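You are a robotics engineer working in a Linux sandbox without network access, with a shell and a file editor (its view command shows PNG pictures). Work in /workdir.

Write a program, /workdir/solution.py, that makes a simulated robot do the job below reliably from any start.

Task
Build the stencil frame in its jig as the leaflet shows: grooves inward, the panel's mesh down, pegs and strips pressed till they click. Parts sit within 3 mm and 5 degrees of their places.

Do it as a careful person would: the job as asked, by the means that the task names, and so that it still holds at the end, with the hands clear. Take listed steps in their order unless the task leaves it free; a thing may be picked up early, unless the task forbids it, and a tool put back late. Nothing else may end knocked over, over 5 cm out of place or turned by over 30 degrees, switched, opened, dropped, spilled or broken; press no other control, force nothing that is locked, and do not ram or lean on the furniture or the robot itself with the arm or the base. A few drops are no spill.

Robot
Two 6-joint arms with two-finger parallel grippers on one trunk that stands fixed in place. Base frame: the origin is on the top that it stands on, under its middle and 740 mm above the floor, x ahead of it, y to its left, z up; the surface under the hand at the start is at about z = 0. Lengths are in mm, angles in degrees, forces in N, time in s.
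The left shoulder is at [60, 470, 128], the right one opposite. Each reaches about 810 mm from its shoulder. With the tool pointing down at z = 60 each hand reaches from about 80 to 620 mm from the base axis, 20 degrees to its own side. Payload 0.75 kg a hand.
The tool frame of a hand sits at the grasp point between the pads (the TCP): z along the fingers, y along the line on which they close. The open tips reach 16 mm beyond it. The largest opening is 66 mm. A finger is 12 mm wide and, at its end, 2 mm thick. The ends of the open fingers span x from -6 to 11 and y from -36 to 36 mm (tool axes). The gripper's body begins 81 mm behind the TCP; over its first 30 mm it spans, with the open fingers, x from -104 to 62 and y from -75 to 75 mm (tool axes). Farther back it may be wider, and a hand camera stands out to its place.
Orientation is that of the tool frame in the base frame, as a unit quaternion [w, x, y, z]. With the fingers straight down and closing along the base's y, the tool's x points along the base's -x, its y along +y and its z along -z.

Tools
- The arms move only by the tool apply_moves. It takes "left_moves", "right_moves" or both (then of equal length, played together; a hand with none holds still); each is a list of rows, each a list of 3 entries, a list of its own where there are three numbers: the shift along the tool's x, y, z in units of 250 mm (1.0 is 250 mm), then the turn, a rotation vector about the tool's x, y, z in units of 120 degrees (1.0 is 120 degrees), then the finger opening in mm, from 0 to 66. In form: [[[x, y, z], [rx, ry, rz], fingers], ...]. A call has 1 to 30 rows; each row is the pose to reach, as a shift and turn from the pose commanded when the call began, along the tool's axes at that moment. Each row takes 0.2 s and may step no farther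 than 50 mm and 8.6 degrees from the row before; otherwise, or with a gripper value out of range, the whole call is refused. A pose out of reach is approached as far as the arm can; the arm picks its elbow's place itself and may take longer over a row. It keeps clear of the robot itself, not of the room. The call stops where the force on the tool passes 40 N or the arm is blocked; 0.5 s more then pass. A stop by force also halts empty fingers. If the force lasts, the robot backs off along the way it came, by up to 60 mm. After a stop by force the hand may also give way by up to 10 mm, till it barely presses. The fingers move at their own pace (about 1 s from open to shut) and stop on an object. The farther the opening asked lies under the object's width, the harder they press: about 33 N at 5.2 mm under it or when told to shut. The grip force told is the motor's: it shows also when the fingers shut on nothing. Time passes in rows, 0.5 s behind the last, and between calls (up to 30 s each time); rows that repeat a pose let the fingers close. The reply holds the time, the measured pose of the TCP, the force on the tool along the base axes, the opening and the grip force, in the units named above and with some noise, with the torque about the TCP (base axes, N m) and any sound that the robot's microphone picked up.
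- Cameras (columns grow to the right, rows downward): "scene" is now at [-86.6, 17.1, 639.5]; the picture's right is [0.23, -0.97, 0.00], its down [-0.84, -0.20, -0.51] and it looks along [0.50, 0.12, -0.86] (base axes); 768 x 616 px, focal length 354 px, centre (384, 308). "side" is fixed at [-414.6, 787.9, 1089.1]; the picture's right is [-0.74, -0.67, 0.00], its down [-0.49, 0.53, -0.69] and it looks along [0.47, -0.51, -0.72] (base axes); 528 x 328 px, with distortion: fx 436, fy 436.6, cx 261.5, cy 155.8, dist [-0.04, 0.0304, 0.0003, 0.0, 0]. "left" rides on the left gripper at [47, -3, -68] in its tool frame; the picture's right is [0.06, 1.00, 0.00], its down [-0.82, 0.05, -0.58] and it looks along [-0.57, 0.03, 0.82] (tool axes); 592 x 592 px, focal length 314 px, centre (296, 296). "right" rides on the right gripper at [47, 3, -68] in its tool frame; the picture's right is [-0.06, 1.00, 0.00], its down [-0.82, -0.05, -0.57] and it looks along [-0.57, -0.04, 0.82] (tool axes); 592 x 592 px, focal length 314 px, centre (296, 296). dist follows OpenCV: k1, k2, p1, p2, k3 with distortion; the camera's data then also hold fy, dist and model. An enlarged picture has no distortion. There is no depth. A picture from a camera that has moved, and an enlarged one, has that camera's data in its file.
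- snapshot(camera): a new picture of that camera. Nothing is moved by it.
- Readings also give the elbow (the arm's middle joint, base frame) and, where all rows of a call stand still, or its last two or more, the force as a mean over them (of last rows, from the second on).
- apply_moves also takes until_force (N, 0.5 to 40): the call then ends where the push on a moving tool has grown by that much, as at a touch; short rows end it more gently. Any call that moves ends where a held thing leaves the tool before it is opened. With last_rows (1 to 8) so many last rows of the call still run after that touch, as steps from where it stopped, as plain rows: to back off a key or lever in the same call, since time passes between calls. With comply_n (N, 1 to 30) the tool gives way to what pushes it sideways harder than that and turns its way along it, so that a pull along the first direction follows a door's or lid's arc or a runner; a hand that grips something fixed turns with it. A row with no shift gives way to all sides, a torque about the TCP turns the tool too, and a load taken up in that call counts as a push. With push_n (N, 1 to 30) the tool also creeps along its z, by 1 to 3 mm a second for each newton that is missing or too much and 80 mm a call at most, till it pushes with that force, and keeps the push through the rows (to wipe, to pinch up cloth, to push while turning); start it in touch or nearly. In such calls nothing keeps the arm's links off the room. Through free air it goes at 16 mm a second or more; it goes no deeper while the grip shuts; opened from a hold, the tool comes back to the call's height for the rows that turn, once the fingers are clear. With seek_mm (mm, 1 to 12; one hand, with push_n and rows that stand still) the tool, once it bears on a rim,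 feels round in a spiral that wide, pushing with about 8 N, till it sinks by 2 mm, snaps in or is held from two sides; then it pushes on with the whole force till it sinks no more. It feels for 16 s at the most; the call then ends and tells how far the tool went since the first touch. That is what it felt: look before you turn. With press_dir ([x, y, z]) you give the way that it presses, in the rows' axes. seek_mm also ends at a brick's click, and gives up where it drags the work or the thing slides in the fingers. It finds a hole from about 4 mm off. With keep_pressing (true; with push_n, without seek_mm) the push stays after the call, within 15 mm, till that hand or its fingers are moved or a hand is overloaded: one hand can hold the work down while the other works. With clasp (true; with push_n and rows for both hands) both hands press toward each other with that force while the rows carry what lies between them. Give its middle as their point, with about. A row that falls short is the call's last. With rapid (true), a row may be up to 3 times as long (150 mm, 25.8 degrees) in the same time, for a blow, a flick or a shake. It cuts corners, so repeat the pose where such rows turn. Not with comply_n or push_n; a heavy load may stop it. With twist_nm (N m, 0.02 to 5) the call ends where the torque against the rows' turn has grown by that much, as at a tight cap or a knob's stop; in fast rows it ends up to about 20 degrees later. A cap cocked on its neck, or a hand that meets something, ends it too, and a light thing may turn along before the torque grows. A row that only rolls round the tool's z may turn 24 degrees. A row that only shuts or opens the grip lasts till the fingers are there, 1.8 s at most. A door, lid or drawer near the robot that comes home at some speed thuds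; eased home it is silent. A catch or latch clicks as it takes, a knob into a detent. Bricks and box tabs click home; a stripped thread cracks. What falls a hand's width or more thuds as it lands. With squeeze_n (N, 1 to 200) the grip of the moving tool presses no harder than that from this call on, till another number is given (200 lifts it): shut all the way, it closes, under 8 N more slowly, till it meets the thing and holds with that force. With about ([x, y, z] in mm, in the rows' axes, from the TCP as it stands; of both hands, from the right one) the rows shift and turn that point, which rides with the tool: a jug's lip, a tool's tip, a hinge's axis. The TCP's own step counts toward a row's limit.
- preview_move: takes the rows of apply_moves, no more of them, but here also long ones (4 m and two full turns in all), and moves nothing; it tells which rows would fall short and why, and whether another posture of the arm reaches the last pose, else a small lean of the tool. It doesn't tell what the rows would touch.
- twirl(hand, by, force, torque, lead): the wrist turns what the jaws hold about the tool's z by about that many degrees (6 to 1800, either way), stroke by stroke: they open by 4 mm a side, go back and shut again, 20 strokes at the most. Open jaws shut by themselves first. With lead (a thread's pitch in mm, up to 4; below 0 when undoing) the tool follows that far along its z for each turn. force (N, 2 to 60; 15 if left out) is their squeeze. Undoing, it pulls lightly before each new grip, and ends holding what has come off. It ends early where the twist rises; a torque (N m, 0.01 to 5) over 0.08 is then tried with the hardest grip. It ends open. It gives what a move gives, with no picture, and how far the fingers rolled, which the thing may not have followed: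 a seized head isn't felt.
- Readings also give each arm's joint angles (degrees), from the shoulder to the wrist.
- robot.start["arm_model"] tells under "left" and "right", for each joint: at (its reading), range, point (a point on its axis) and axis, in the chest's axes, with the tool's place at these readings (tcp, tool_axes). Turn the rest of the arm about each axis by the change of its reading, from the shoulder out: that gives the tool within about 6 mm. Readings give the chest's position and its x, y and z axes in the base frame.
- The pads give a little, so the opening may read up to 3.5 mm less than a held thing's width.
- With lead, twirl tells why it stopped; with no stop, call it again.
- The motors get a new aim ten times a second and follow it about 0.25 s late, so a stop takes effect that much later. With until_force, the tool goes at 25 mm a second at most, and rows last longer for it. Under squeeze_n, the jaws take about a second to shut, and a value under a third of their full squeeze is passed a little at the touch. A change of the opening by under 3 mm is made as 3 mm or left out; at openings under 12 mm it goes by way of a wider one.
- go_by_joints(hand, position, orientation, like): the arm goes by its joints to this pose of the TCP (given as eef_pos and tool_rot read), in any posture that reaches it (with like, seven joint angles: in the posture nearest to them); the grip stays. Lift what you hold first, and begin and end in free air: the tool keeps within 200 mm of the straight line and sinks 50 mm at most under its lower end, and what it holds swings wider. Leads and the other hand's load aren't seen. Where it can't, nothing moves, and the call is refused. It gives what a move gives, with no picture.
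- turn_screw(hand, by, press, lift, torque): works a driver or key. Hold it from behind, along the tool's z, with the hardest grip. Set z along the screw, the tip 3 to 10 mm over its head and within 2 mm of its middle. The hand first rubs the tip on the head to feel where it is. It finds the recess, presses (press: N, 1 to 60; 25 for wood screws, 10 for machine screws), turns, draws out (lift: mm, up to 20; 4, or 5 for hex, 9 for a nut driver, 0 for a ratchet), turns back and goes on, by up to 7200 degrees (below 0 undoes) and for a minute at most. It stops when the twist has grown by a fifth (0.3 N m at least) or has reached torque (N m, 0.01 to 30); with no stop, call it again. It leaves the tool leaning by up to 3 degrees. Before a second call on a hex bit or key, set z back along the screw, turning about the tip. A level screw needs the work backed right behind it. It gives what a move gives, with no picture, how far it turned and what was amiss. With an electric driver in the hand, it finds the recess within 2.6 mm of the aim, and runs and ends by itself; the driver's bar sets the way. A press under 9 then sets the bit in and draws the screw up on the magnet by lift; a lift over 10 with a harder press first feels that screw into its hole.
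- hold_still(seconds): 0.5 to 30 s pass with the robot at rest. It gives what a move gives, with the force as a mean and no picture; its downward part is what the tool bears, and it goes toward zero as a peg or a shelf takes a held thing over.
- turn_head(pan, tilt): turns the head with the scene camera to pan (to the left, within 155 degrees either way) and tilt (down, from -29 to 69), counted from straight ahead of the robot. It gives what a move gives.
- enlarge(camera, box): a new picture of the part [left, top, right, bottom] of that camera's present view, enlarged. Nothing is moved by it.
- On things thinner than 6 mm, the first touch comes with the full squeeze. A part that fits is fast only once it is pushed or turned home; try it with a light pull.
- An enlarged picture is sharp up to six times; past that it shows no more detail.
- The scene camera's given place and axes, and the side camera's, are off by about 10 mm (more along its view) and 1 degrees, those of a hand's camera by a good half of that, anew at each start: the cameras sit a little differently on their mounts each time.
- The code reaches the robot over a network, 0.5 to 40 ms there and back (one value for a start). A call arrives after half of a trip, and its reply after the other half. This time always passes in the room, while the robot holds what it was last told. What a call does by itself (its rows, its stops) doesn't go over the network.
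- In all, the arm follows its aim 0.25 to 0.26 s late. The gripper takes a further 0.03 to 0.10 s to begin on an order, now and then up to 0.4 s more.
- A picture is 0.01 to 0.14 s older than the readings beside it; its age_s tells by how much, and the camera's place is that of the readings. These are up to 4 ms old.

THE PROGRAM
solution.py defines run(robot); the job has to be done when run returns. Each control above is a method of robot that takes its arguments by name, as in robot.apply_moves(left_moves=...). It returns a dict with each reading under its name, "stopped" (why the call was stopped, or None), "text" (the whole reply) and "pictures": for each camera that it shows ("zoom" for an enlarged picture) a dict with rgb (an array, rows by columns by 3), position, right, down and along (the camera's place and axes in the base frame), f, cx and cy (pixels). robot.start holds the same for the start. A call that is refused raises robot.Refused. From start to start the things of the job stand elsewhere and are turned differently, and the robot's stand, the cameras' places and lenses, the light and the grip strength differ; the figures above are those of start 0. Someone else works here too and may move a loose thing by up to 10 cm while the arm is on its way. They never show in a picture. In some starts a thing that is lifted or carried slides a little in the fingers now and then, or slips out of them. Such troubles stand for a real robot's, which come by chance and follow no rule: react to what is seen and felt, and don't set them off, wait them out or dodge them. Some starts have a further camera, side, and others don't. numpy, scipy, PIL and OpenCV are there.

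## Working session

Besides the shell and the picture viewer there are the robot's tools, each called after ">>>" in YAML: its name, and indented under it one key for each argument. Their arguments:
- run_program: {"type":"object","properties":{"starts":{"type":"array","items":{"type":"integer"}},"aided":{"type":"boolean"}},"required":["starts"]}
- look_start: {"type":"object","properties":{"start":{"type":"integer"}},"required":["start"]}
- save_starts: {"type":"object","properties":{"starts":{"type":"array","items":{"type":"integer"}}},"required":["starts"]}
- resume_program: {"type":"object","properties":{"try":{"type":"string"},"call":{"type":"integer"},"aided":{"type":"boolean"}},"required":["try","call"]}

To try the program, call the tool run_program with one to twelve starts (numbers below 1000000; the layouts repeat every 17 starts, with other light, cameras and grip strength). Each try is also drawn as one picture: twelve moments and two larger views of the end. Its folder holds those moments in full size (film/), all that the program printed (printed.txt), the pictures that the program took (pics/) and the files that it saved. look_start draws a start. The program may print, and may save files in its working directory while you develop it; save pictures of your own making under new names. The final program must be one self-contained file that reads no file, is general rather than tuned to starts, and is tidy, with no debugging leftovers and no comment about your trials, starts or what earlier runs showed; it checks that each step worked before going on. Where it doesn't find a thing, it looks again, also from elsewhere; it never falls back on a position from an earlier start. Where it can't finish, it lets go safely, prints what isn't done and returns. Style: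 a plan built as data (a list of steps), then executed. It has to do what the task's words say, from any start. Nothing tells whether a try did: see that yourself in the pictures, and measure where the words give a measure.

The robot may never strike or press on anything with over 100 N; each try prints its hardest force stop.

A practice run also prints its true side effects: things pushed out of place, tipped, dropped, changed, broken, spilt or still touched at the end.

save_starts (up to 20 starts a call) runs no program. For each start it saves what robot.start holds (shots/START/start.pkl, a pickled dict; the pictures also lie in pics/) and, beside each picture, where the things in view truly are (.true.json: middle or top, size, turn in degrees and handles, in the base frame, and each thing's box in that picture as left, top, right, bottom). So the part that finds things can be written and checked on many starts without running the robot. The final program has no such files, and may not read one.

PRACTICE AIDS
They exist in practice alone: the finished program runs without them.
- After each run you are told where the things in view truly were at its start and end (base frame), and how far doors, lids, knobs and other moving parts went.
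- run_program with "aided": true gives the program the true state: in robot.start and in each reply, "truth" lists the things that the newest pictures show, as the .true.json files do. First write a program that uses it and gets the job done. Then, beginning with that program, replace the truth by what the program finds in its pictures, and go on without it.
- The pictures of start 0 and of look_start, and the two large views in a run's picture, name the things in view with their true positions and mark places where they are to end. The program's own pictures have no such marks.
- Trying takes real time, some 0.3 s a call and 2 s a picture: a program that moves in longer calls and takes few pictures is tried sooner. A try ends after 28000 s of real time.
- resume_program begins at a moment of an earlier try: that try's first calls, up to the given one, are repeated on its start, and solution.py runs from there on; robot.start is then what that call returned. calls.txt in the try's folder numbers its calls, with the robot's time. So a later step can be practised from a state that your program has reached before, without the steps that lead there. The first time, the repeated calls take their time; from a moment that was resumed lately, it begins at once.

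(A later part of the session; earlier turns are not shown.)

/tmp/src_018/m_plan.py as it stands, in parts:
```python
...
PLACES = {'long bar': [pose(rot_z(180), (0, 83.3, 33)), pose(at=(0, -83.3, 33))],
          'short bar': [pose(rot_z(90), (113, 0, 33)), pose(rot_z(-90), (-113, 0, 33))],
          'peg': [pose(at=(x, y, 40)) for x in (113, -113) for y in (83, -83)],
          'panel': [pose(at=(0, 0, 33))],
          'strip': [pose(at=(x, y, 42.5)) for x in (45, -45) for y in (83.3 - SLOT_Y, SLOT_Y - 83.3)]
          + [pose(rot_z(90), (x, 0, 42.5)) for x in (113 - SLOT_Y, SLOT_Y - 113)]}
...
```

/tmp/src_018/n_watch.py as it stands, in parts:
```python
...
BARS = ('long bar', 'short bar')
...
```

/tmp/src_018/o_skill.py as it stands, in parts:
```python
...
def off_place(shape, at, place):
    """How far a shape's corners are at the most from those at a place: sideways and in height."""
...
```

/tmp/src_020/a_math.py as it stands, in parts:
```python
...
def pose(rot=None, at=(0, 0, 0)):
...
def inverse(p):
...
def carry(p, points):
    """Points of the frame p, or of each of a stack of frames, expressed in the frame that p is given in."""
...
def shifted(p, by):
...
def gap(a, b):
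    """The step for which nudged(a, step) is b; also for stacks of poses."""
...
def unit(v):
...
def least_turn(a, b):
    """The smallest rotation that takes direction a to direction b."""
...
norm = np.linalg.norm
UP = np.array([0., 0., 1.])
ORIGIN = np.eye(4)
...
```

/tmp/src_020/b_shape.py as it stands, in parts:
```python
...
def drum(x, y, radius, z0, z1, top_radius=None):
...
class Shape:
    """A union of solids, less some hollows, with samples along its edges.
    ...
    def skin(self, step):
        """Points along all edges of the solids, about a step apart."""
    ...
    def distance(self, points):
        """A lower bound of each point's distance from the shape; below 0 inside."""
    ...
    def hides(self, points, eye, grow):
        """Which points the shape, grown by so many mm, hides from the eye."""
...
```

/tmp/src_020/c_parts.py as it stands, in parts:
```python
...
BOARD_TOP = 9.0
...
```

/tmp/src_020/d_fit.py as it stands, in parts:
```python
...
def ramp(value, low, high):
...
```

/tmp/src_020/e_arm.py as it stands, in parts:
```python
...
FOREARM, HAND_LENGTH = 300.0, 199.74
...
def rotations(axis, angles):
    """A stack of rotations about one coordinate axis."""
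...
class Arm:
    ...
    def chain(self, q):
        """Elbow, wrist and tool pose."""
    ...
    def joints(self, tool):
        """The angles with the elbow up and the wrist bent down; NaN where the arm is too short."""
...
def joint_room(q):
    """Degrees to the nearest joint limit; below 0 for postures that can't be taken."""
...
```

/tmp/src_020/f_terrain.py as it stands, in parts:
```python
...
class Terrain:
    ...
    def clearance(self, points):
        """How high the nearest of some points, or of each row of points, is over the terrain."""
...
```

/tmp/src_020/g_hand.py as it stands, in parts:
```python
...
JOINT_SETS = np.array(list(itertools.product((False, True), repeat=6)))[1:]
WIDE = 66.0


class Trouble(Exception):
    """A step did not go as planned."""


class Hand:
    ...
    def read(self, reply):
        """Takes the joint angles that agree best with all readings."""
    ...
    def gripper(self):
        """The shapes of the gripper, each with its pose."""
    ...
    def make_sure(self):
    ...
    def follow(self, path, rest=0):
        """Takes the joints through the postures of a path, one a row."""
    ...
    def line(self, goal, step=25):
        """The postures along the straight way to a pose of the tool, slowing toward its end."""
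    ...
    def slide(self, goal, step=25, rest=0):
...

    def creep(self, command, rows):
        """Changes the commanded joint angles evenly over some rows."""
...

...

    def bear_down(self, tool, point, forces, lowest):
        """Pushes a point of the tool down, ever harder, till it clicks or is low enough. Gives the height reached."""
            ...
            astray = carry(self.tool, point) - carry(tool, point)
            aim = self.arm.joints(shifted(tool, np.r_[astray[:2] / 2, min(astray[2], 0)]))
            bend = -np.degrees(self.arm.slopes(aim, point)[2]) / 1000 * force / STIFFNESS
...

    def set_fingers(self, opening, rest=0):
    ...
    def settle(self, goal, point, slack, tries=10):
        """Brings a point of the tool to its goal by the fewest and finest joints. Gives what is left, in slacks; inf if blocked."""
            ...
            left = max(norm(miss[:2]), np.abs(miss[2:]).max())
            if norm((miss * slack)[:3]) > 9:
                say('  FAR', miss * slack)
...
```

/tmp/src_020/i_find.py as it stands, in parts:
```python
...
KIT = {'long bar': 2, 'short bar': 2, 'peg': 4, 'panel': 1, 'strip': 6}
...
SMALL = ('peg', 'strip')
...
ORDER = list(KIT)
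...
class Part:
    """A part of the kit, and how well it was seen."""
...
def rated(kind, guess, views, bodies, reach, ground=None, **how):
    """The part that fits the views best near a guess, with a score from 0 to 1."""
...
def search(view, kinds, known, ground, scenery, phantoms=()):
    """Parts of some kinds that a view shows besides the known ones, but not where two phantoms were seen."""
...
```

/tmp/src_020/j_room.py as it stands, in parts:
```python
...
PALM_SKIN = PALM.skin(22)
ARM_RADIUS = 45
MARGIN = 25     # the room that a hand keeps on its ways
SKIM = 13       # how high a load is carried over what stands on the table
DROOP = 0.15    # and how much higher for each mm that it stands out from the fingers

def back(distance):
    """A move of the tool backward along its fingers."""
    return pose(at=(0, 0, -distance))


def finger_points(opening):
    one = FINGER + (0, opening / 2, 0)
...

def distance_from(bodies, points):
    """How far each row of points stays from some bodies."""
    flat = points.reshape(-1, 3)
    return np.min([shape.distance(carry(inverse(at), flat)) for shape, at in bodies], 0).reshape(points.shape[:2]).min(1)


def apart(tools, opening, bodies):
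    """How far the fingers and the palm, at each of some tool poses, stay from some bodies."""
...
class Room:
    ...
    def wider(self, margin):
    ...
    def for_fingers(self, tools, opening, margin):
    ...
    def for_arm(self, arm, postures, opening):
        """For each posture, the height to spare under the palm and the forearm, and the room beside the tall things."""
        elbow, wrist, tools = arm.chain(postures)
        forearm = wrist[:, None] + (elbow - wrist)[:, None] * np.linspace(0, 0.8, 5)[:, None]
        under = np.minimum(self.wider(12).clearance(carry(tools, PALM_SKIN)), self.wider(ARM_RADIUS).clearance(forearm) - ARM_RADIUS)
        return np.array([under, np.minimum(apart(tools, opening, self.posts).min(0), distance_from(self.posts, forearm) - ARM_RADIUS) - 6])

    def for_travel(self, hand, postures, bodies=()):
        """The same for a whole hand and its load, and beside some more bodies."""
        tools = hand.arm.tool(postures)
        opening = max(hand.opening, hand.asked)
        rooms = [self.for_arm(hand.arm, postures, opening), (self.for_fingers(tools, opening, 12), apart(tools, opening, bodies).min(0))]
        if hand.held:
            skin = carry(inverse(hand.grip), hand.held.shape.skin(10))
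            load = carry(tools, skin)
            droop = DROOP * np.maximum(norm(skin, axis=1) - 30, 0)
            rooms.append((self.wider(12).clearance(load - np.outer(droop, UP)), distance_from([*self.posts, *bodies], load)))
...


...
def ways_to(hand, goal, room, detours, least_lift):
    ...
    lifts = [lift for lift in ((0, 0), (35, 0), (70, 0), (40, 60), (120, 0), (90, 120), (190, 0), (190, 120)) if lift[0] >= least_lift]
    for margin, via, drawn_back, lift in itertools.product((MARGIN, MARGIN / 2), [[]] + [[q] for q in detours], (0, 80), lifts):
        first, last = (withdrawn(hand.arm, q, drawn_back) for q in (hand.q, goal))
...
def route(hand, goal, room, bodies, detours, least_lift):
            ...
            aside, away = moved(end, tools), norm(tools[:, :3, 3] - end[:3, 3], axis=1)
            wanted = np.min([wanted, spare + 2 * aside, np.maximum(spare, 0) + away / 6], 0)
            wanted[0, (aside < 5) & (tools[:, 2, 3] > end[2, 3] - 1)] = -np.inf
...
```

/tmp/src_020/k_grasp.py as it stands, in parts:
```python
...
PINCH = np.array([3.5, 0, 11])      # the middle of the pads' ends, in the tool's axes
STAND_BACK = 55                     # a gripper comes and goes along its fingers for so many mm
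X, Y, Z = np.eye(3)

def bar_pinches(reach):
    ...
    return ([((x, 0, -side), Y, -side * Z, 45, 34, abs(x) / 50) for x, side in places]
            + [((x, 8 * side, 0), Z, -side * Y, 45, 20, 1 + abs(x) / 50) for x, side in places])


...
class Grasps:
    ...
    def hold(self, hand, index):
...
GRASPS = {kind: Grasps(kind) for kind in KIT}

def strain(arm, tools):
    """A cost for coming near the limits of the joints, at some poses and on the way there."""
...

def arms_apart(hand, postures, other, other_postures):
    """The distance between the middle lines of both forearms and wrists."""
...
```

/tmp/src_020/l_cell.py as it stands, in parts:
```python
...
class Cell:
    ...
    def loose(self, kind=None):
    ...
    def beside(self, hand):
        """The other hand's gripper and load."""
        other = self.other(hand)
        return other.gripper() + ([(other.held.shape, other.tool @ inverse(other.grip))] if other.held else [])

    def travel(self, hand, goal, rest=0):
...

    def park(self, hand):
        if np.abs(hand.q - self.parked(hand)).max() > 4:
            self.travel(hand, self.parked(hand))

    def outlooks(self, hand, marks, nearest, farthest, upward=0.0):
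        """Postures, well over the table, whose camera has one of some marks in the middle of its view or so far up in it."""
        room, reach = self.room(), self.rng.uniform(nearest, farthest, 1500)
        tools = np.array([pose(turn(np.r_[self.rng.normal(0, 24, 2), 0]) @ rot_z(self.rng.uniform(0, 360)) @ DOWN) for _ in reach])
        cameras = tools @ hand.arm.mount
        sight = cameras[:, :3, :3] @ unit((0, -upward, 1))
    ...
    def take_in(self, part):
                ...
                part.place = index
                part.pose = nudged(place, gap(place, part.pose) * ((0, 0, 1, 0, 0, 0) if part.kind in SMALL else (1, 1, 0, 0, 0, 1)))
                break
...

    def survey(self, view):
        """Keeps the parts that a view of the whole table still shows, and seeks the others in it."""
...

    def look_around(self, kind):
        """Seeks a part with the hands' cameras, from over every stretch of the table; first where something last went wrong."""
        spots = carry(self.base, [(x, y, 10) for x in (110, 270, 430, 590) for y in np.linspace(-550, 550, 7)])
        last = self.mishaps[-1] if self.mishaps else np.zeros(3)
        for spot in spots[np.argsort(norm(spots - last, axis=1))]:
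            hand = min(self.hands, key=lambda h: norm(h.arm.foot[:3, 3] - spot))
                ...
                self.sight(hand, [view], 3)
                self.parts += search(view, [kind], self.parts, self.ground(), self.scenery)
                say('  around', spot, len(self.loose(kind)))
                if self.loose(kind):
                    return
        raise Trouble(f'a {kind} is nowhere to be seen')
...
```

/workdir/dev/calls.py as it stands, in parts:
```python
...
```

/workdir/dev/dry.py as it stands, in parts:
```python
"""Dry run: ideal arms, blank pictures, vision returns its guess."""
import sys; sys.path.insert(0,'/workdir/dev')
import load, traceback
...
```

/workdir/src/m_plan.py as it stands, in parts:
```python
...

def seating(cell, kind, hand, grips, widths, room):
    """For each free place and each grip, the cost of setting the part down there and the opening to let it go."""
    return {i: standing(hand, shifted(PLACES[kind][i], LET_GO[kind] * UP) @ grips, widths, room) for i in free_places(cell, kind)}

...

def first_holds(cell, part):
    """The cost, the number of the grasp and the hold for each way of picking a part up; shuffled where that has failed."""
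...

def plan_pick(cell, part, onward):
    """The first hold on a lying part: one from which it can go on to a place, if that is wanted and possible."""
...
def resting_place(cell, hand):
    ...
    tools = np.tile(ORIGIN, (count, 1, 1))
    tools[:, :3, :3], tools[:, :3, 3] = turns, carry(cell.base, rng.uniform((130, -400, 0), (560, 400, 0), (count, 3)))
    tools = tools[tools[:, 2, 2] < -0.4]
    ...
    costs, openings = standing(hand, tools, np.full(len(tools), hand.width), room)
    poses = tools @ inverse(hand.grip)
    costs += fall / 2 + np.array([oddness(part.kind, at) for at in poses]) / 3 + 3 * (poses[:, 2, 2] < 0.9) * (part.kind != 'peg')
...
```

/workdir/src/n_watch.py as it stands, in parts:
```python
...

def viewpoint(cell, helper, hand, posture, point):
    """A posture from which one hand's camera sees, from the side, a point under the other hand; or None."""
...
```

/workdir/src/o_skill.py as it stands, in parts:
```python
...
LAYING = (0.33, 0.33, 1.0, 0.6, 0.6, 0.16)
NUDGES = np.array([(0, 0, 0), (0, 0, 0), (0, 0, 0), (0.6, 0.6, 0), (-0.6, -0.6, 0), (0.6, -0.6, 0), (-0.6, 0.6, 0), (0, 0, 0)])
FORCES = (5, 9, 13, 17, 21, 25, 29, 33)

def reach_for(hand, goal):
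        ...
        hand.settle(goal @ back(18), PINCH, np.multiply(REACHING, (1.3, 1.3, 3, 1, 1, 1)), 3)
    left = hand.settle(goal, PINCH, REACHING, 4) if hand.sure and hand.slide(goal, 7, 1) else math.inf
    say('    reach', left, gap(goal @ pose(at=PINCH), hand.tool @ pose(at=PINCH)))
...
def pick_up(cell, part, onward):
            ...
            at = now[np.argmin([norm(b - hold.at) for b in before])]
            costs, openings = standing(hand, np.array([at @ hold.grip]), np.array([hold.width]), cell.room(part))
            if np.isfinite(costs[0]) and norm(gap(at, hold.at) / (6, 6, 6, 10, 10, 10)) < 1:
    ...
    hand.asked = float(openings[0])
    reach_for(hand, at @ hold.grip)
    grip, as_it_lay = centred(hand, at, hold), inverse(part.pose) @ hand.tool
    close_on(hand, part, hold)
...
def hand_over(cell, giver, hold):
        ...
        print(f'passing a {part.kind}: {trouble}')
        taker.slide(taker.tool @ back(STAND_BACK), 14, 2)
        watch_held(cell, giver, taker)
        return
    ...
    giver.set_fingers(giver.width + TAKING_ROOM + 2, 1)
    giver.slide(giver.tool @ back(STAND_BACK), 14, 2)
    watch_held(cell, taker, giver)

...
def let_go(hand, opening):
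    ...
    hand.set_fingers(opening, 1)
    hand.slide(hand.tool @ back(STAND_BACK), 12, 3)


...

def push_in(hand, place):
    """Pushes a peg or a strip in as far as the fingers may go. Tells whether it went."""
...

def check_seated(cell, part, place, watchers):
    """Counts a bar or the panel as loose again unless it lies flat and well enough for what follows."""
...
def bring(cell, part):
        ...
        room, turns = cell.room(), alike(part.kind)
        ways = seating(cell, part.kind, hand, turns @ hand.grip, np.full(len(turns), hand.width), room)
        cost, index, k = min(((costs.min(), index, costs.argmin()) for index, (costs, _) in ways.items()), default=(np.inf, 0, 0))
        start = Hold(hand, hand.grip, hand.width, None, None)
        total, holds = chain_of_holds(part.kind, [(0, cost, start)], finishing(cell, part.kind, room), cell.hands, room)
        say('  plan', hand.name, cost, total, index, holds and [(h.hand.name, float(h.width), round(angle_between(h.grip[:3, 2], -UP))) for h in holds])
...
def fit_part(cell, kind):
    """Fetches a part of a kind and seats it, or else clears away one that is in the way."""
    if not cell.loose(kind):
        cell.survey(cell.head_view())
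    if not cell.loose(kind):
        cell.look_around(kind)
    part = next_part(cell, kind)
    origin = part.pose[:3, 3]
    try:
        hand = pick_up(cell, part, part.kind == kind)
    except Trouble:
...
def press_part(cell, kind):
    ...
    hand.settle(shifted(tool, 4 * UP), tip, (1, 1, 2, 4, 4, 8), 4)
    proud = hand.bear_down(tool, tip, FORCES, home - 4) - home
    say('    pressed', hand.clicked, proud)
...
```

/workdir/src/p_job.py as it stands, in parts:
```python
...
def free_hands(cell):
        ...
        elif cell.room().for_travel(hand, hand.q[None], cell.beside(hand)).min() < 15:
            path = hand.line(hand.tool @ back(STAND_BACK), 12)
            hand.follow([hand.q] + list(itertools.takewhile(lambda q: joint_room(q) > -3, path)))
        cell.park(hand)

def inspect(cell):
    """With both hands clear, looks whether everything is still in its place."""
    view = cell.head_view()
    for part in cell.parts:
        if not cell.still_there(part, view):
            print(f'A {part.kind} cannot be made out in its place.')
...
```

```bash
cd /workdir && cat dev/sub.py; grep -n "def least_turn" -A7 src/a_math.py; grep -n "def joint_room" -A6 src/*.py; grep -n "def off_place" -A8 src/*.py; grep -n "def ramp" -A4 src/*.py; sed -n 100,107p src/b_shape.py; cat > /tmp/e1.py <<'E'
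import sys; sys.path.insert(0,'/workdir/dev')
from sub import sub,between
K='src/k_grasp.py'
sub(K,"""STAND_BACK = 55                     # a gripper comes and goes along its fingers for so many mm
""","""LEEWAY = 2.5                        # what may be missing from the usual margins where nothing better is to be had
""")
sub('src/g_hand.py',"""WIDE = 66.0
""","""WIDE = 66.0
STAND_BACK = 55     # a gripper comes and goes along its fingers for so many mm
""")
sub('src/j_room.py','''def back(distance):
    """A move of the tool backward along its fingers."""
    return pose(at=(0, 0, -distance))


''','')
sub('src/g_hand.py','''class Trouble(Exception):''','''def back(distance):
    """A move of the tool backward along its fingers."""
    return pose(at=(0, 0, -distance))


class Trouble(Exception):''')
sub(K,"""            + [((x, 8 * side, 0), Z, -side * Y, 45, 20, 1 + abs(x) / 50) for x, side in places])
""","""            + [((x, 0, 6 * side), Y, -side * Z, 0, 34, 5 + abs(x) / 50) for x, side in places]
            + [((x, 8 * side, 0), Z, -side * Y, 45, 20, 1 + abs(x) / 50) for x, side in places])
""")
between(K,'def strain(','def arms_apart','''def strain(arm, tools, leeway=0):
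    """A cost for coming near the limits of the joints, at some poses and on the way there."""
    spare = np.minimum(joint_room(arm.joints(tools)), joint_room(arm.joints(tools @ back(STAND_BACK))) + 3)
    return np.where(spare > 5 - leeway, 10 / np.clip(spare, 2, 25), np.inf)


def standing(hand, tools, widths, room, leeway=0):
    """The cost of having the gripper at each of some poses near the table, and how far it may open there."""
    costs = strain(hand.arm, tools, leeway) + 5 * (1 + tools[:, 2, 2])
    costs[(tools[:, 2, 2] > -0.4 + leeway / 50) | (joint_room(hand.arm.joints(shifted(tools, 35 * UP))) < 1 - leeway)] = np.inf
    crowding, openings = np.full(len(tools), np.inf), np.zeros(len(tools))
    for width in np.unique(widths):
        index = np.flatnonzero(np.isfinite(costs) & (widths == width))
        index = index[room.for_fingers(tools[index], width, 1) > TIP_ROOM - leeway]
        over, beside = room.for_arm(hand.arm, hand.arm.joints(tools[index]), width + 14)
        costs[index] += np.where(np.minimum(over, beside) > 5 - leeway, 15 / np.clip(over, 2, 30) + 10 * ramp(beside, 30, 8), np.inf)
        for side, margin, penalty in ((7, 4, 0), (5, 2, 1), (3.5, 1, 3)):
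            height = room.for_fingers(tools[index], width + 2 * side, margin)
            cost = penalty + 1.5 / np.clip(height, TIP_ROOM, 3) + np.maximum(TIP_ROOM - height, 0)
            better = (height > TIP_ROOM - leeway) & (cost < crowding[index])
            crowding[index[better]], openings[index[better]] = cost[better], width + 2 * side
            index = index[height <= TIP_ROOM]
    return costs + crowding, openings


def shortfall(room, tool, opening):
    """How much higher than at some pose a tool has to be for its open fingers to touch nothing."""
    return float(np.clip(TIP_ROOM - room.for_fingers(tool, opening, 1), 0, LEEWAY))


''')
sub(K,"""LEEWAY = 2.5 ""","""TIP_ROOM = 0.7                      # what is to stay free under the fingers
LEEWAY = 2.5 """)

M='src/m_plan.py'
sub(M,'''def seating(cell, kind, hand, grips, widths, room):''','''def seating(cell, kind, hand, grips, widths, room, leeway=0):''')
sub(M,'''@ grips, widths, room) for i in free_places(cell, kind)}''','''@ grips, widths, room, leeway) for i in free_places(cell, kind)}''')
between(M,'def first_holds','def plan_pick','''def first_holds(cell, part, leeway=0):
    """The cost, the number of the grasp and the hold for each way of picking a part up; shuffled where that has failed."""
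    grasps, room, out = GRASPS[part.kind], cell.room(part), []
    poses, extras = zip(*attitudes(cell, part))
    for hand in cell.hands:
        costs, openings = np.moveaxis([standing(hand, at @ grasps.grips, grasps.widths, room, leeway) for at in poses], 1, 0)
        costs = costs + np.array(extras)[:, None] + grasps.costs + leeway
        costs += cell.mishaps_near(part) * (cell.rng.uniform(0, 2) + cell.rng.uniform(0, 2, len(grasps.costs)))
        out += [(costs[k, i], i, Hold(hand, grasps.grips[i], grasps.widths[i], openings[k, i], poses[k]))
                for i, k in enumerate(costs.argmin(0)) if np.isfinite(costs[k, i])]
    return out if out or leeway else first_holds(cell, part, LEEWAY)


''')
between(M,'    tools[:, :3, :3], tools[:, :3, 3] = turns','    poses = tools @ inverse(hand.grip)','''    spots = rng.uniform((130, -150, 0), (600, 550, 0), (count, 3)) * (1, hand.side, 1)
    tools[:, :3, :3], tools[:, :3, 3] = turns, carry(cell.base, spots)
    tools = tools[tools[:, 2, 2] < -0.4]
    skins = carry(tools @ inverse(hand.grip), part.shape.skin(8))
    under = room.terrain.clearance(skins)
    lift = np.maximum(1.5 - under, 1 - room.for_fingers(tools, hand.width + 14, 4))
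    uneven = [(room.wider(-m).clearance(skins[:, :, None]) - room.wider(m).clearance(skins[:, :, None])).max(1) > 1 for m in (14, 24, 35)]
    bare = ~uneven[0] & (skins[..., 2].min(1) - under < BOARD_TOP + 1)
    tools, fall = shifted(tools, lift[:, None] * UP)[bare], (under + lift)[bare]
    costs, openings = standing(hand, tools, np.full(len(tools), hand.width), room)
    costs += 3 * np.sum(uneven, 0)[bare]
''')

J='src/j_room.py'
sub(J,'''        elbow, wrist, tools = arm.chain(postures)
        forearm = wrist[:, None] + (elbow - wrist)[:, None] * np.linspace(0, 0.8, 5)[:, None]
''','''        tools, forearm = arm.tool(postures), forearm_points(arm, postures)
''')
sub(J,'''def distance_from(bodies''','''def forearm_points(arm, postures):
    elbow, wrist, _ = arm.chain(postures)
    return wrist[:, None] + (elbow - wrist)[:, None] * np.linspace(0, 1, 6)[:, None]


def distance_from(bodies''')
sub(J,'''    return np.min([shape.distance(carry(inverse(at), flat)) for shape, at in bodies], 0).reshape(points.shape[:2]).min(1)''',
'''    return np.min([shape.distance(carry(inverse(at), flat)) for shape, at in bodies], 0).reshape(points.shape[:2]).min(1, initial=np.inf)''')
sub(J,'''    def for_travel(self, hand, postures, bodies=()):
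        """The same for a whole hand and its load, and beside some more bodies."""
        tools = hand.arm.tool(postures)
        opening = max(hand.opening, hand.asked)
        rooms = [self.for_arm(hand.arm, postures, opening), (self.for_fingers(tools, opening, 12), apart(tools, opening, bodies).min(0))]
''','''    def for_travel(self, hand, postures, bodies=()):
        """The same for a whole hand and its load, and beside some more bodies."""
        tools = hand.arm.tool(postures)
        opening = max(hand.opening, hand.asked)
        beside = apart(tools, opening, bodies).min(0)
        if bodies:
            beside = np.minimum(beside, distance_from(bodies, forearm_points(hand.arm, postures)) - ARM_RADIUS)
        rooms = [self.for_arm(hand.arm, postures, opening), (self.for_fingers(tools, opening, 12), beside)]
''')
sub(J,"itertools.product((MARGIN, MARGIN / 2), ","itertools.product((MARGIN, MARGIN / 2, MARGIN / 5), ")
sub(J,"np.maximum(spare, 0) + away / 6], 0)","np.maximum(spare, 0) + away * margins[1] / 150], 0)")
sub(J,"ARM_RADIUS = 45\n","ARM_RADIUS = 45\nFOREARM_SHAPE = Shape([drum(0, 0, ARM_RADIUS, -30, FOREARM + 30)], step=50)\n")

G='src/g_hand.py'
sub(G,"if norm((miss * slack)[:3]) > 9:","if norm((miss * slack)[:3]) > 12:")
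sub(G,'''    def creep(self''','''    def draw_back(self, rest=0):
        """Goes back along the fingers, as far as the joints let it."""
        path = itertools.takewhile(lambda q: joint_room(q) > -5, self.line(self.tool @ back(STAND_BACK), 13))
        return self.follow([*path] or [self.q], rest)

    def creep(self''')
between(G,'    def bear_down','            aim = self.arm.joints(shifted(tool','''    def bear_down(self, tool, point, forces, lowest, leeway):
        """Pushes a point of the tool down, ever harder, till it clicks, is low enough or slides off. Gives the height reached."""
        for force in forces:
            astray = carry(self.tool, point) - carry(tool, point)
            if norm(astray[:2]) > leeway:
                break
''')

L='src/l_cell.py'
sub(L,'''        """The other hand's gripper and load."""
        other = self.other(hand)
        return other.gripper() + ([(other.held.shape, other.tool @ inverse(other.grip))] if other.held else [])
''','''        """The other hand's forearm, gripper and load."""
        other = self.other(hand)
        elbow, wrist, tool = other.arm.chain(other.q)
        load = [(other.held.shape, tool @ inverse(other.grip))] if other.held else []
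        return [(FOREARM_SHAPE, pose(least_turn(UP, wrist - elbow), elbow))] + other.gripper() + load
''')
sub(L,'''    def park(self, hand):
        if np.abs(hand.q - self.parked(hand)).max() > 4:
            self.travel(hand, self.parked(hand))
''','''    def park(self, hand):
        """Takes a hand out of the way; the other one first, if that bars it."""
        try:
            if np.abs(hand.q - self.parked(hand)).max() > 4:
                self.travel(hand, self.parked(hand))
        except Trouble:
            for each in (self.other(hand), hand):
                self.travel(each, self.parked(each))
''')
between(L,'    def survey(self','    def look_around','''    def seek(self, view, kinds, phantoms=()):
        """Adds the parts of some kinds that a view shows in their places or elsewhere."""
        for kind, index in [(k, i) for k in kinds if k in SMALL for i in self.open_places(k)]:
            part = rated(kind, shifted(PLACES[kind][index], 3 * UP), [view], self.bodies(), 3, sigma=IN_ITS_PLACE[True])
            if part.score > 0.45 and sum(p.kind == kind for p in self.parts) < KIT[kind] and not any(map(part.overlaps, self.parts)):
                self.take_in(part)
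        for part in sorted(search(view, kinds, self.parts, self.ground(), self.scenery, phantoms), key=lambda p: ORDER.index(p.kind)):
            self.take_in(part)

    def survey(self, view):
        """Keeps the parts that a view of the whole table still shows, and seeks the others in it."""
        unsure = self.loose() + [p for p in self.seated() if p.kind not in SMALL and not self.fast(p)]
        for part in [p for p in unsure if not self.still_there(p, view)]:
            self.unseat(part)
            self.parts.remove(part)
        for kinds in (BARS + ('panel',), ('strip',), ('peg',)):
            self.seek(view, kinds, self.phantoms)
        say('  survey', len(self.seated()), [(p.kind, p.pose[:3, 3].round().astype(int).tolist(), round(float(p.score), 2)) for p in self.loose()])

''')
sub(L,'''        last = self.mishaps[-1] if self.mishaps else np.zeros(3)
''','''        last, known = self.mishaps[-1] if self.mishaps else np.zeros(3), len(self.parts)
''')
sub(L,'''                self.parts += search(view, [kind], self.parts, self.ground(), self.scenery)
                say('  around', spot, len(self.loose(kind)))
                if self.loose(kind):
''','''                self.seek(view, [kind])
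                say('  around', spot, len(self.loose(kind)))
                if len(self.parts) > known:
''')
sub(L,"((0, 0, 1, 0, 0, 0) if part.kind in SMALL","((1, 1, 1, 0, 0, 0) if part.kind in SMALL")
sub(L,'''        for part in [p for p in unsure''','''        for part in [p for p in unsure''')

N='src/n_watch.py'
import re
s=open(N).read(); i=s.index('def viewpoint(')
open(N,'w').write(s[:i]+'''def viewpoints(cell, helper, hand, point):
    """Postures, the best first, from which one hand's camera sees a point under the other hand from the side."""
    rng, count = np.random.default_rng(3), 6000
    cameras = np.tile(ORIGIN, (count, 1, 1))
    cameras[:, :3, :3] = (rotations(2, rng.uniform(0, 360, count)) @ rotations(1, rng.uniform(108, 155, count))
                          @ rotations(2, rng.uniform(0, 360, count)))
    sight, reach, tool, room = cameras[:, :3, 2], rng.uniform(150, 450, count), hand.tool, cell.room()
    cameras[:, :3, 3] = point - sight * reach[:, None]
    postures = helper.arm.joints(cameras @ inverse(helper.arm.mount))
    own = unit(point - (tool @ hand.arm.mount)[:3, 3])
    costs = reach / 90 + 4 * (sight @ own) ** 2 - 1.5 * sight[:, 2] + np.where(joint_room(postures) > 8, 0, np.inf)
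    ranking = np.argsort(costs + np.abs(postures - helper.q).max(1) / 150)[:np.isfinite(costs).sum()]
    shapes = [shape for shape, _ in hand.gripper()]
    bodies = cell.beside(helper) + [(shape, tool @ back(way)) for shape in shapes for way in (-10, STAND_BACK)]
    marks = carry(inverse(tool), point + np.array([(x, y, z) for x in (-4, 4) for y in (-4, 4) for z in (-5, 6)]))

    def in_sight(i):
        return hand.held.kind not in SMALL or not any(shape.hides(marks, carry(inverse(tool), cameras[i, :3, 3]), 1).any() for shape in shapes)

    for first in range(0, len(ranking), 100):
        order = ranking[first:first + 100]
        order = order[(room.for_travel(helper, postures[order], bodies).min(0) > 28) & (arms_apart(helper, postures[order], hand, hand.q) > 140)]
        yield from postures[list(itertools.islice(filter(in_sight, order), 1))]


def stand_by(cell, hand, point):
    """Brings the other hand to where it can watch a point under a hand. Gives the hands that can see it."""
    helper = cell.other(hand)
    helper.asked = WIDE
    for posture in itertools.islice(viewpoints(cell, helper, hand, point), 3):
        with contextlib.suppress(Trouble):
            cell.travel(helper, posture, 3)
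            say('    helper', norm(point - (helper.tool @ helper.arm.mount)[:3, 3]))
            return [hand, helper]
    say('    NO HELPER')
    if np.abs(helper.q - cell.parked(helper)).max() > 4:
        cell.travel(helper, cell.parked(helper))
    return [hand]
''')

O='src/o_skill.py'
between(O,'NUDGES =','FORCES =','''AROUND = [(0, 0), (0, 0), (0, 0), (0.6, 0.6), (-0.6, -0.6), (0.6, -0.6), (-0.6, 0.6), (0, 0)]
NUDGES = {**dict.fromkeys(KIT, AROUND),     # where a part is tried, along and across its place; a short bar clear of the shoulders
          'short bar': [(along, -2.2) for along in (0, 0, 0.7, -0.7, 1.3, -1.3, 0.3, -0.3)]}
''')
sub(O,"left = hand.settle(goal, PINCH, REACHING, 4) if","left = hand.settle(goal, PINCH, REACHING, 6) if")
sub(O,"np.array([hold.width]), cell.room(part))","np.array([hold.width]), cell.room(part), LEEWAY)")
sub(O,"    reach_for(hand, at @ hold.grip)\n    grip, as_it_lay","    reach_for(hand, shifted(at @ hold.grip, shortfall(cell.room(part), at @ hold.grip, hand.asked) * UP))\n    grip, as_it_lay")
sub(O,"        taker.slide(taker.tool @ back(STAND_BACK), 14, 2)\n","        taker.draw_back(2)\n")
sub(O,"    giver.slide(giver.tool @ back(STAND_BACK), 14, 2)\n","    giver.draw_back(2)\n")
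sub(O,"    hand.slide(hand.tool @ back(STAND_BACK), 12, 3)\n","    hand.draw_back(3)\n")
between(O,'def push_in','def check_seated','''def push_in(hand, place, height):
    """Pushes a peg or a strip in, down to a height over its place. Tells whether it went."""
    foot = foot_of(hand)
    if hand.held.kind == 'peg':       # bring its tip over the lower bar's hole
        over = shifted(place, 11.5 * UP) @ hand.grip
        hand.slide(over, 3)
        left = hand.settle(over, foot, SLACK['peg'], 5)
        say('    lower', left, gap(over @ pose(at=foot), hand.tool @ pose(at=foot)))
        if height_over(hand, place) > 14.2:
            return False
    lowest = place[2, 3] + hand.held.shape.low[2] + height + 1
    tool = shifted(place, min(height_over(hand, place), 8) * UP) @ hand.grip
    return carry(hand.tool, foot)[2] < lowest or hand.bear_down(tool, foot, FORCES[:4], lowest, 3) < lowest or hand.clicked


def seat(cell, hand, index, turned, opening):
    """Puts the part in a hand into a place and lets it go."""
    part, kind = hand.held, hand.held.kind
    over = shifted(place_of(cell, kind, index) @ turned, (ENTRY[kind] + 7) * UP)
    cell.park(cell.other(hand))
    cell.travel(hand, hand.arm.joints(shifted(over, 18 * UP) @ hand.grip))
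    hand.slide(over @ hand.grip, 10, 3)
    watchers, hand.clicked = stand_by(cell, hand, over[:3, 3] + (part.shape.low[2] - 1) * UP), False

    def aim():
        """Looks, and gives the place as the hand has to be sent to it, by the upper and by the lower bar."""
        frame = watch_held(cell, *watchers, zoom=2 if kind in SMALL else 1)[hand]
        return [frame @ place_of(cell, kind, index, makers) @ turned for makers in (None, ('long bar',) if kind == 'peg' else None)]

    def level_in(place):
        """Whether all of the part has gone in; one end may hang on the rim while the other turns in the fingers."""
        say('    level', off_place(part.shape, hand.tool @ inverse(hand.grip), place)[1] - LET_GO[kind])
        return off_place(part.shape, hand.tool @ inverse(hand.grip), place)[1] < LET_GO[kind] + 4.5

    for nudge in NUDGES[kind] @ PLACES[kind][index][:3, :2].T:
        place, lower = aim()
        height = LET_GO[kind] + shortfall(cell.room(), shifted(place, LET_GO[kind] * UP) @ hand.grip, hand.width + 7)
        depth = enter(hand, shifted(place, nudge))
        blocked = not hand.sure
        if kind in SMALL:
            say('    holes', (lower - place)[:2, 3], height)
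            if depth > (2.5 if kind == 'peg' else 0.5) and push_in(hand, shifted(lower, nudge), height):
                if kind == 'peg' or hand.clicked or level_in(aim()[0]):
                    break
        elif depth > min(2.5, ENTRY[kind] - height - 1):
            hand.slide(shifted(place, (height + 0.7) * UP) @ hand.grip, 4, 3)
            place = aim()[0]
            if level_in(place):
                place = shifted(place, height * UP)
                left = hand.settle(place @ hand.grip, foot_of(hand), np.multiply(LAYING, 2 if kind == 'panel' else 1), 14)
                say('    lay', left, gap(place, hand.tool @ inverse(hand.grip)), height)
                break
        hand.slide(shifted(hand.tool, (over[2, 3] - (hand.tool @ inverse(hand.grip))[2, 3]) * UP), 5, 3)
        if blocked:
            raise Trouble(f'something is in the way of a {kind}')
        hand.make_sure()
    else:
        raise Trouble(f'a {kind} will not go in')
    left_at = LET_GO[kind] if kind in SMALL and not hand.clicked else 0
    part.place, part.home = index, hand.clicked and kind in SMALL
    try:
        let_go(hand, opening)
    finally:
        part.pose = shifted(place_of(cell, kind, index) @ turned, left_at * UP)
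    if kind not in SMALL:
        check_seated(cell, part, part.pose, watchers)


''')
sub(O,"np.full(len(turns), hand.width), room)\n","np.full(len(turns), hand.width), room, LEEWAY)\n")
sub(O,"        total, holds = chain_of_holds(part.kind, [(0, cost, start)], finishing","        keeping = cost - (8 if part.kind == 'panel' else 2)     # a part that is passed on may slip, the panel above all\n        total, holds = chain_of_holds(part.kind, [(0, keeping, start)], finishing")
sub(O,'''        cell.look_around(kind)
    part = next_part''','''        cell.look_around(kind)
    if not cell.loose(kind):
        return
    part = next_part''')
sub(O,'''    if not cell.loose(kind):
        cell.survey(cell.head_view())
    if not cell.loose(kind):
        cell.look_around(kind)
    if not cell.loose(kind):
        return
''','''    if not cell.loose(kind):
        seated = len(cell.seated(kind))
        cell.survey(cell.head_view())
        if not cell.loose(kind) and len(cell.seated(kind)) == seated:
            cell.look_around(kind)
        if not cell.loose(kind):
            return
''')
s=open(O).read(); i=s.index("    proud = hand.bear_down(tool, tip")
open(O,'w').write(s[:i]+'''    proud = hand.bear_down(tool, tip, FORCES, home - 4, 6) - home
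    say('    pressed', hand.clicked, proud)
    part.tries += 1
    part.home = hand.clicked or part.tries > 2 and -1 < proud < (2 if kind == 'strip' else 1.3)
    if part.home:
        part.pose = shifted(part.pose, (home - top[2]) * UP)
    hand.slide(shifted(hand.tool, 25 * UP), 12)
    if not part.home:
        look_again(cell, hand, part)
        raise Trouble(f'a {kind} has not clicked')


def look_again(cell, hand, part):
    """Finds out what has become of a part that did not click. After three tries it is to come out again."""
    hand.set_fingers(WIDE, 4)
    cell.parts.remove(part)
    cell.mishaps.append(part.pose[:3, 3])
    watch_seated(cell, part, [hand])
    part.place = None
    cell.take_in(part)
    if part.tries > 2:
        part.place, part.tries = None, 0
''')
P='src/p_job.py'
sub(P,'''            path = hand.line(hand.tool @ back(STAND_BACK), 12)
            hand.follow([hand.q] + list(itertools.takewhile(lambda q: joint_room(q) > -3, path)))
''','''            hand.draw_back()
''')
sub(P,'''    """With both hands clear, looks whether everything is still in its place."""
    view = cell.head_view()
    for part in cell.parts:
        if not cell.still_there(part, view):''','''    """With both hands clear, looks whether everything is still in its place; the pegs hardly show from the head."""
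    view = cell.head_view()
    for part in cell.parts:
        if part.kind != 'peg' and not cell.still_there(part, view):''')
E
python3 /tmp/e1.py && cat dev/dry.py
```

```text
def sub(p,a,b,n=1):
    p='/workdir/'+p; s=open(p).read(); assert a in s,(p,a); open(p,'w').write(s.replace(a,b) if n==0 else s.replace(a,b,n))
def between(p,a,b,new):
    p='/workdir/'+p; s=open(p).read(); i=s.index(a); j=s.index(b,i) if b else len(s); open(p,'w').write(s[:i]+new+s[j:])
73:def least_turn(a, b):
74-    """The smallest rotation that takes direction a to direction b."""
75-    axis = np.cross(a, b)
76-    if np.linalg.norm(axis) < 1e-9:
77-        axis = np.cross(a, [0.6, 0.8, 0.1])
78-    return turn(unit(axis) * angle_between(a, b))
79-
80-
src/e_arm.py:77:def joint_room(q):
src/e_arm.py-78-    """Degrees to the nearest joint limit; below 0 for postures that can't be taken."""
src/e_arm.py-79-    return np.nan_to_num(np.minimum(q - JOINT_RANGE[0], JOINT_RANGE[1] - q).min(-1), nan=-99)
src/e_arm.py-80-
src/e_arm.py-81-
src/e_arm.py-82-def calibrated(arm, sightings):
src/e_arm.py-83-    """The arm whose errors explain best where its camera was found: joint angles, pose and covariance for each."""
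src/i_find.py:42:def off_place(shape, at, place):
src/i_find.py-43-    """How far a shape's corners are at the most from those at a place: sideways and above them."""
src/i_find.py-44-    steps = carry(at, shape.box) - carry(place, shape.box)
src/i_find.py-45-    return norm(steps[:, :2], axis=1).max(), steps[:, 2].max()
src/i_find.py-46-
src/i_find.py-47-
src/i_find.py-48-def around(point, bodies, reach):
src/i_find.py-49-    return [(shape, at) for shape, at in bodies if shape.distance(carry(inverse(at), [point]))[0] < reach]
src/i_find.py-50-
src/d_fit.py:53:def ramp(value, low, high):
src/d_fit.py-54-    return np.clip((value - low) / (high - low), 0, 1)
src/d_fit.py-55-
src/d_fit.py-56-
src/d_fit.py-57-def likeness(colour, rgb):
        return points[np.unique(np.floor(points / (0.5 * step) + 0.31), axis=0, return_index=True)[1]]

    def distance(self, points):
        """A lower bound of each point's distance from the shape; below 0 inside."""
        return (self.planes[..., :3] @ points.T + self.planes[..., 3:]).max(1).min(0)

    def covers(self, point):
        """Whether a point lies over the shape's box."""
"""Dry run: ideal arms, blank pictures, vision returns its guess."""
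import sys; sys.path.insert(0,'/workdir/dev')
import load, traceback
from load import *
G=load._G
L=pickle.load(open('/workdir/dev/layouts.pkl','rb')); start0=pickle.load(open('/workdir/shots/0/start.pkl','rb'))
V='-v' in sys.argv
G['say']=lambda *a: print(*[round(float(x),2) if isinstance(x,(float,np.floating)) else x for x in a]) if V else None
G['show']=lambda t:''
class Fake:
    Refused=RuntimeError
    def __init__(s):
        s.start=start0; s.n=0; s.rows=0; s.pics=0; s.arms={'left':Arm(1),'right':Arm(-1)}; s.open={'left':66,'right':66}; s.width={'left':0,'right':0}; s.cmd={}; s.q={}
    def reply(s):
        r={'stopped':None,'text':'','sound':''}
        for h in s.cell.hands:
            t=h.nominal.tool(s.q[h.name]); n=h.name
            r.update({n+'_joint angles':np.insert(s.q[n]*h.signs,2,0),n+'_eef_pos':t[:3,3],n+'_tool_rot':np.roll(Rotation.from_matrix(t[:3,:3]).as_quat(),1),n+'_grip_width':s.open[n],n+'_grasp_force':0,n+'_ft_force':0})
        return r
    def move(s,n,t):
        h=s.cell.hands[n=='right']; c=h.nominal.joints(t); assert np.isfinite(c).all(),'unreachable'
        s.cmd[n]=t; lo,hi=c+h.trail(c,1),c+h.trail(c,-1); s.q[n]=np.clip(s.q[n],lo,hi)
    def go_by_joints(s,hand,position,orientation,like): s.move(hand,pose(Rotation.from_quat(np.roll(orientation,-1)).as_matrix(),position)); s.n+=1; return s.reply()
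    def apply_moves(s,**k):
        s.n+=1
        for key,rows in k.items():
            n=key[:-6]; c=last=s.cmd[n]; s.rows+=len(rows)
            for a,b,o in rows:
                t=c@pose(turn(np.array(b)*120),np.array(a)*250); d=gap(last,t); assert norm(d[:3])<50 and norm(d[3:])<8.6 and type(o) is float; last=t; s.move(n,t)
                if o>s.width[n]: s.width[n]=0
                s.open[n]=max(o,s.width[n])
        return s.reply()
    def snapshot(s,camera,box=None):
        s.pics+=1; h=s.cell.hands[camera=='right']; t=h.nominal.tool(s.q[camera])@h.nominal.mount
        return {'pictures':{'zoom' if box else camera:dict(rgb=np.zeros((592,592,3),np.uint8),f=314*(2 if box else 1),cx=296,cy=296,position=t[:3,3],right=t[:3,0],down=t[:3,1],along=t[:3,2])}}
    enlarge=snapshot
def fake(s):
    r=Fake(); r.clock=0; c=r.cell=Cell(r); base=c.base=true_base(s); c.calibrated=c.hands
    c.stand(base,ORIGIN,ORIGIN)
    for h in c.hands: h.q=r.q[h.name]=c.parked(h)
    for h in c.hands: h.anchor(c.parked(h))
    c.parts=[Part(k,a) for k,a in L[s]]; return c,r
G['blame']=lambda e:[(f.name,f.lineno) for f in traceback.extract_tb(e.__traceback__)[1:]] if isinstance(e,Trouble) else traceback.format_exc()
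G['say']=lambda *a: print(*[round(float(x),2) if isinstance(x,(float,np.floating)) else x for x in a]) if V or a[0]=='TROUBLE' else None
Cell.head_view=lambda c:[c.park(h) for h in c.hands]
G['search']=lambda *a:[]
Cell.still_there=lambda *a:True
Cell.survey=lambda *a:None
_bear=Hand.bear_down
def bear(h,tool,point,forces,lowest):
    z=_bear(h,tool,point,forces,lowest); h.clicked=h.held is None; return z
Hand.bear_down=bear
G['support']=lambda *a:.9
G['rated']=lambda kind,guess,*a,**k: Part(kind,guess,.9,100)
if '-f' in sys.argv:
    Look.fit=lambda s,guess,pivot,doubt,reach,held:(.9,False,guess,[v.camera for v in s.views],[b.pose for b in s.bars])
    G['fit_pose']=lambda *a:(0,0)
Cell.sight=lambda *a:True
_close=G['close_on']
def close_on(hand,part,hold): hand.robot.width[hand.name]=hold.width; _close(hand,part,hold)
G['close_on']=close_on
if __name__=='__main__':
  for s in [int(a) for a in sys.argv[1:] if a[0]!='-'] or range(17):
    c,r=fake(s); t0=time.time()
    if '-d' in sys.argv:
        _bring=G.setdefault('_bring',G['bring']); seen=set()
        def flaky(cell,part):
            if id(part) not in seen: seen.add(id(part)); raise Trouble('test')
            _bring(cell,part)
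        G['bring']=flaky
    plan=build_plan(c); execute(c,plan); print([p.name for p in plan if not p.done()],end=' ')
    print(s,'calls',r.n,'rows',r.rows,'pics',r.pics,'cpu',round(time.time()-t0),flush=True)
```

```bash
cd /workdir && cat > /tmp/e2.py <<'E'
import sys; sys.path.insert(0,'/workdir/dev')
from sub import sub,between
sub('src/k_grasp.py','''def shortfall(room, tool, opening):
    """How much higher than at some pose a tool has to be for its open fingers to touch nothing."""
    return float(np.clip(TIP_ROOM - room.for_fingers(tool, opening, 1), 0, LEEWAY))
''','''def shortfall(room, tool, *openings):
    """How much higher than at some pose a tool has to be for its fingers to touch nothing."""
    return np.clip(TIP_ROOM - min(room.for_fingers(tool, opening, 1) for opening in openings), 0, LEEWAY)
''')
sub('src/o_skill.py',"@ hand.grip, hand.width + 7)","@ hand.grip, hand.width, opening)")
sub('src/o_skill.py',"at @ hold.grip, hand.asked) * UP","at @ hold.grip, hold.width, hand.asked) * UP")
sub('dev/dry.py',"def bear(h,tool,point,forces,lowest):\n    z=_bear(h,tool,point,forces,lowest)","def bear(h,*a):\n    z=_bear(h,*a)")
sub('dev/dry.py',"if V or a[0]=='TROUBLE' else None","if V or a[0] in('TROUBLE','    NO HELPER') else None")
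E
python3 /tmp/e2.py; export OMP_NUM_THREADS=1; (python3 dev/dry.py -f 0 1 2 3 4 5 6 7 8 > /tmp/d1.txt 2>&1 &  python3 dev/dry.py -f 9 10 11 12 13 14 15 16 > /tmp/d2.txt 2>&1; wait); cat /tmp/d1.txt /tmp/d2.txt | cut -c1-220
```

```text
[] 0 calls 405 rows 3507 pics 116 cpu 18
[] 1 calls 403 rows 3404 pics 120 cpu 18
[] 2 calls 404 rows 3527 pics 116 cpu 18
[] 3 calls 374 rows 3178 pics 112 cpu 17
[] 4 calls 390 rows 3370 pics 116 cpu 17
[] 5 calls 365 rows 2963 pics 104 cpu 15
[] 6 calls 375 rows 3085 pics 108 cpu 20
[] 7 calls 397 rows 3350 pics 116 cpu 17
[] 8 calls 401 rows 3393 pics 120 cpu 17
[] 9 calls 381 rows 3226 pics 112 cpu 19
[] 10 calls 374 rows 3134 pics 112 cpu 17
[] 11 calls 374 rows 3131 pics 112 cpu 17
[] 12 calls 391 rows 3276 pics 116 cpu 17
[] 13 calls 411 rows 3482 pics 120 cpu 19
[] 14 calls 388 rows 3168 pics 116 cpu 17
[] 15 calls 374 rows 3101 pics 108 cpu 20
[] 16 calls 382 rows 3210 pics 112 cpu 23
```

```bash
cd /workdir && cat > /tmp/t1.py <<'E'
import sys; sys.path.insert(0,'/workdir/dev'); sys.argv=['x','-f']
from dry import *
np.set_printoptions(precision=1,suppress=True,linewidth=190)
for run,kind in (('021_start39','short bar'),('021_start46','short bar'),('021_start31','strip')):
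    S=pickle.load(open(f'/tmp/state_{run}.pkl','rb')); c,r=fake(0)
    c.stand(S['base'],S['board'],S['table']); c.parts=[]
    for k,p,pl,home in S['parts']:
        c.parts.append(Part(k,p)); c.parts[-1].place,c.parts[-1].home=pl,home
    part=next_part(c,kind); h=plan_pick(c,part,True); print(run,part.kind,h.hand.name,carry(h.grip,PINCH),h.opening,shortfall(c.room(part),h.at@h.grip,h.width,h.opening))
    plan=build_plan(c); execute(c,plan); print([p.name for p in plan if not p.done()])
c,r=fake(4); l,rt=c.hands
l.q=np.array([45,44,53,10,72,132.]); print('38',c.room().for_travel(rt,np.array([[77,42,31,-39,79,129.]]),c.beside(rt)),l.nominal.tool(l.q)[:3,3])
from calls import calls
for run,n in (('021_start38',98),('021_start43',312)):
    C=[x for x in calls(run) if not isinstance(x[2],str)]
    for h in c.hands: h.read(C[n][2])
    print(run,l.q,rt.q,c.room().for_travel(rt,rt.q[None],c.beside(rt)).T,c.room().for_travel(l,l.q[None],c.beside(l)).T,arms_apart(l,l.q,rt,rt.q))
E
export OMP_NUM_THREADS=1; (python3 /tmp/t1.py > /tmp/d0.txt 2>&1; python3 dev/dry.py -f -d 0 1 3 5 6 14 15 > /tmp/d1.txt 2>&1 ) &  timeout 500 python3 dev/rdry.py $(seq 1 16) > /tmp/d2.txt 2>&1; wait; cat /tmp/d0.txt; cat /tmp/d1.txt /tmp/d2.txt | grep -v ": test\|test [0-9]" | cut -c1-200 | head -70
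```

```text
Traceback (most recent call last):
  File "/tmp/t1.py", line 5, in <module>
    S=pickle.load(open(f'/tmp/state_{run}.pkl','rb')); c,r=fake(0)
                  ~~~~^^^^^^^^^^^^^^^^^^^^^^^^^^^^^^
FileNotFoundError: [Errno 2] No such file or directory: '/tmp/state_021_start39.pkl'
[] 0 calls 573 rows 4899 pics 153 cpu 32
[] 1 calls 578 rows 4914 pics 161 cpu 33
[] 3 calls 541 rows 4505 pics 149 cpu 33
seat long bar 1: there is no room to put a long bar down
TROUBLE seat long bar 1 there is no room to put a long bar down 8 [('free_hands', 22), ('set_down', 119), ('resting_place', 108)]
[] 5 calls 559 rows 4691 pics 150 cpu 31
[] 6 calls 547 rows 4523 pics 149 cpu 37
[] 14 calls 558 rows 4748 pics 153 cpu 34
[] 15 calls 559 rows 4662 pics 153 cpu 33
[] seed 1 calls 454 rows 4055 cpu 21
[] seed 2 calls 398 rows 3363 cpu 18
seat long bar 2: there is no way to take a long bar
TROUBLE seat long bar 2 there is no way to take a long bar 16 [('fit_part', 268), ('next_part', 81)]
seat long bar 2: there is no way to take a long bar
TROUBLE seat long bar 2 there is no way to take a long bar 19 [('fit_part', 268), ('next_part', 81)]
seat long bar 2: there is no way to take a long bar
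TROUBLE seat long bar 2 there is no way to take a long bar 19 [('fit_part', 268), ('next_part', 81)]
seat long bar 2: there is no way to take a long bar
TROUBLE seat long bar 2 there is no way to take a long bar 19 [('fit_part', 268), ('next_part', 81)]
seat long bar 2: there is no way to take a long bar
TROUBLE seat long bar 2 there is no way to take a long bar 19 [('fit_part', 268), ('next_part', 81)]
seat long bar 2: there is no way to take a long bar
TROUBLE seat long bar 2 there is no way to take a long bar 19 [('fit_part', 268), ('next_part', 81)]
seat long bar 2: there is no way to take a long bar
TROUBLE seat long bar 2 there is no way to take a long bar 19 [('fit_part', 268), ('next_part', 81)]
seat long bar 2: there is no way to take a long bar
TROUBLE seat long bar 2 there is no way to take a long bar 19 [('fit_part', 268), ('next_part', 81)]
seat long bar 2: there is no way to take a long bar
TROUBLE seat long bar 2 there is no way to take a long bar 19 [('fit_part', 268), ('next_part', 81)]
['seat long bar 2'] seed 3 calls 19 rows 149 cpu 2
[('long bar', [509.0, 210.0, 19.0], [0.0, 0.0, 1.0])]
[] seed 4 calls 438 rows 3753 cpu 19
[] seed 5 calls 446 rows 3974 cpu 20
[] seed 6 calls 442 rows 3826 cpu 19
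[] seed 7 calls 406 rows 3376 cpu 21
[] seed 8 calls 419 rows 3555 cpu 21
[] seed 9 calls 403 rows 3385 cpu 20
[] seed 10 calls 458 rows 4076 cpu 19
[] seed 11 calls 387 rows 3253 cpu 16
[] seed 12 calls 395 rows 3272 cpu 16
[] seed 13 calls 476 rows 4166 cpu 24
[] seed 14 calls 436 rows 3780 cpu 18
[] seed 15 calls 407 rows 3417 cpu 17
[] seed 16 calls 438 rows 3742 cpu 18
```

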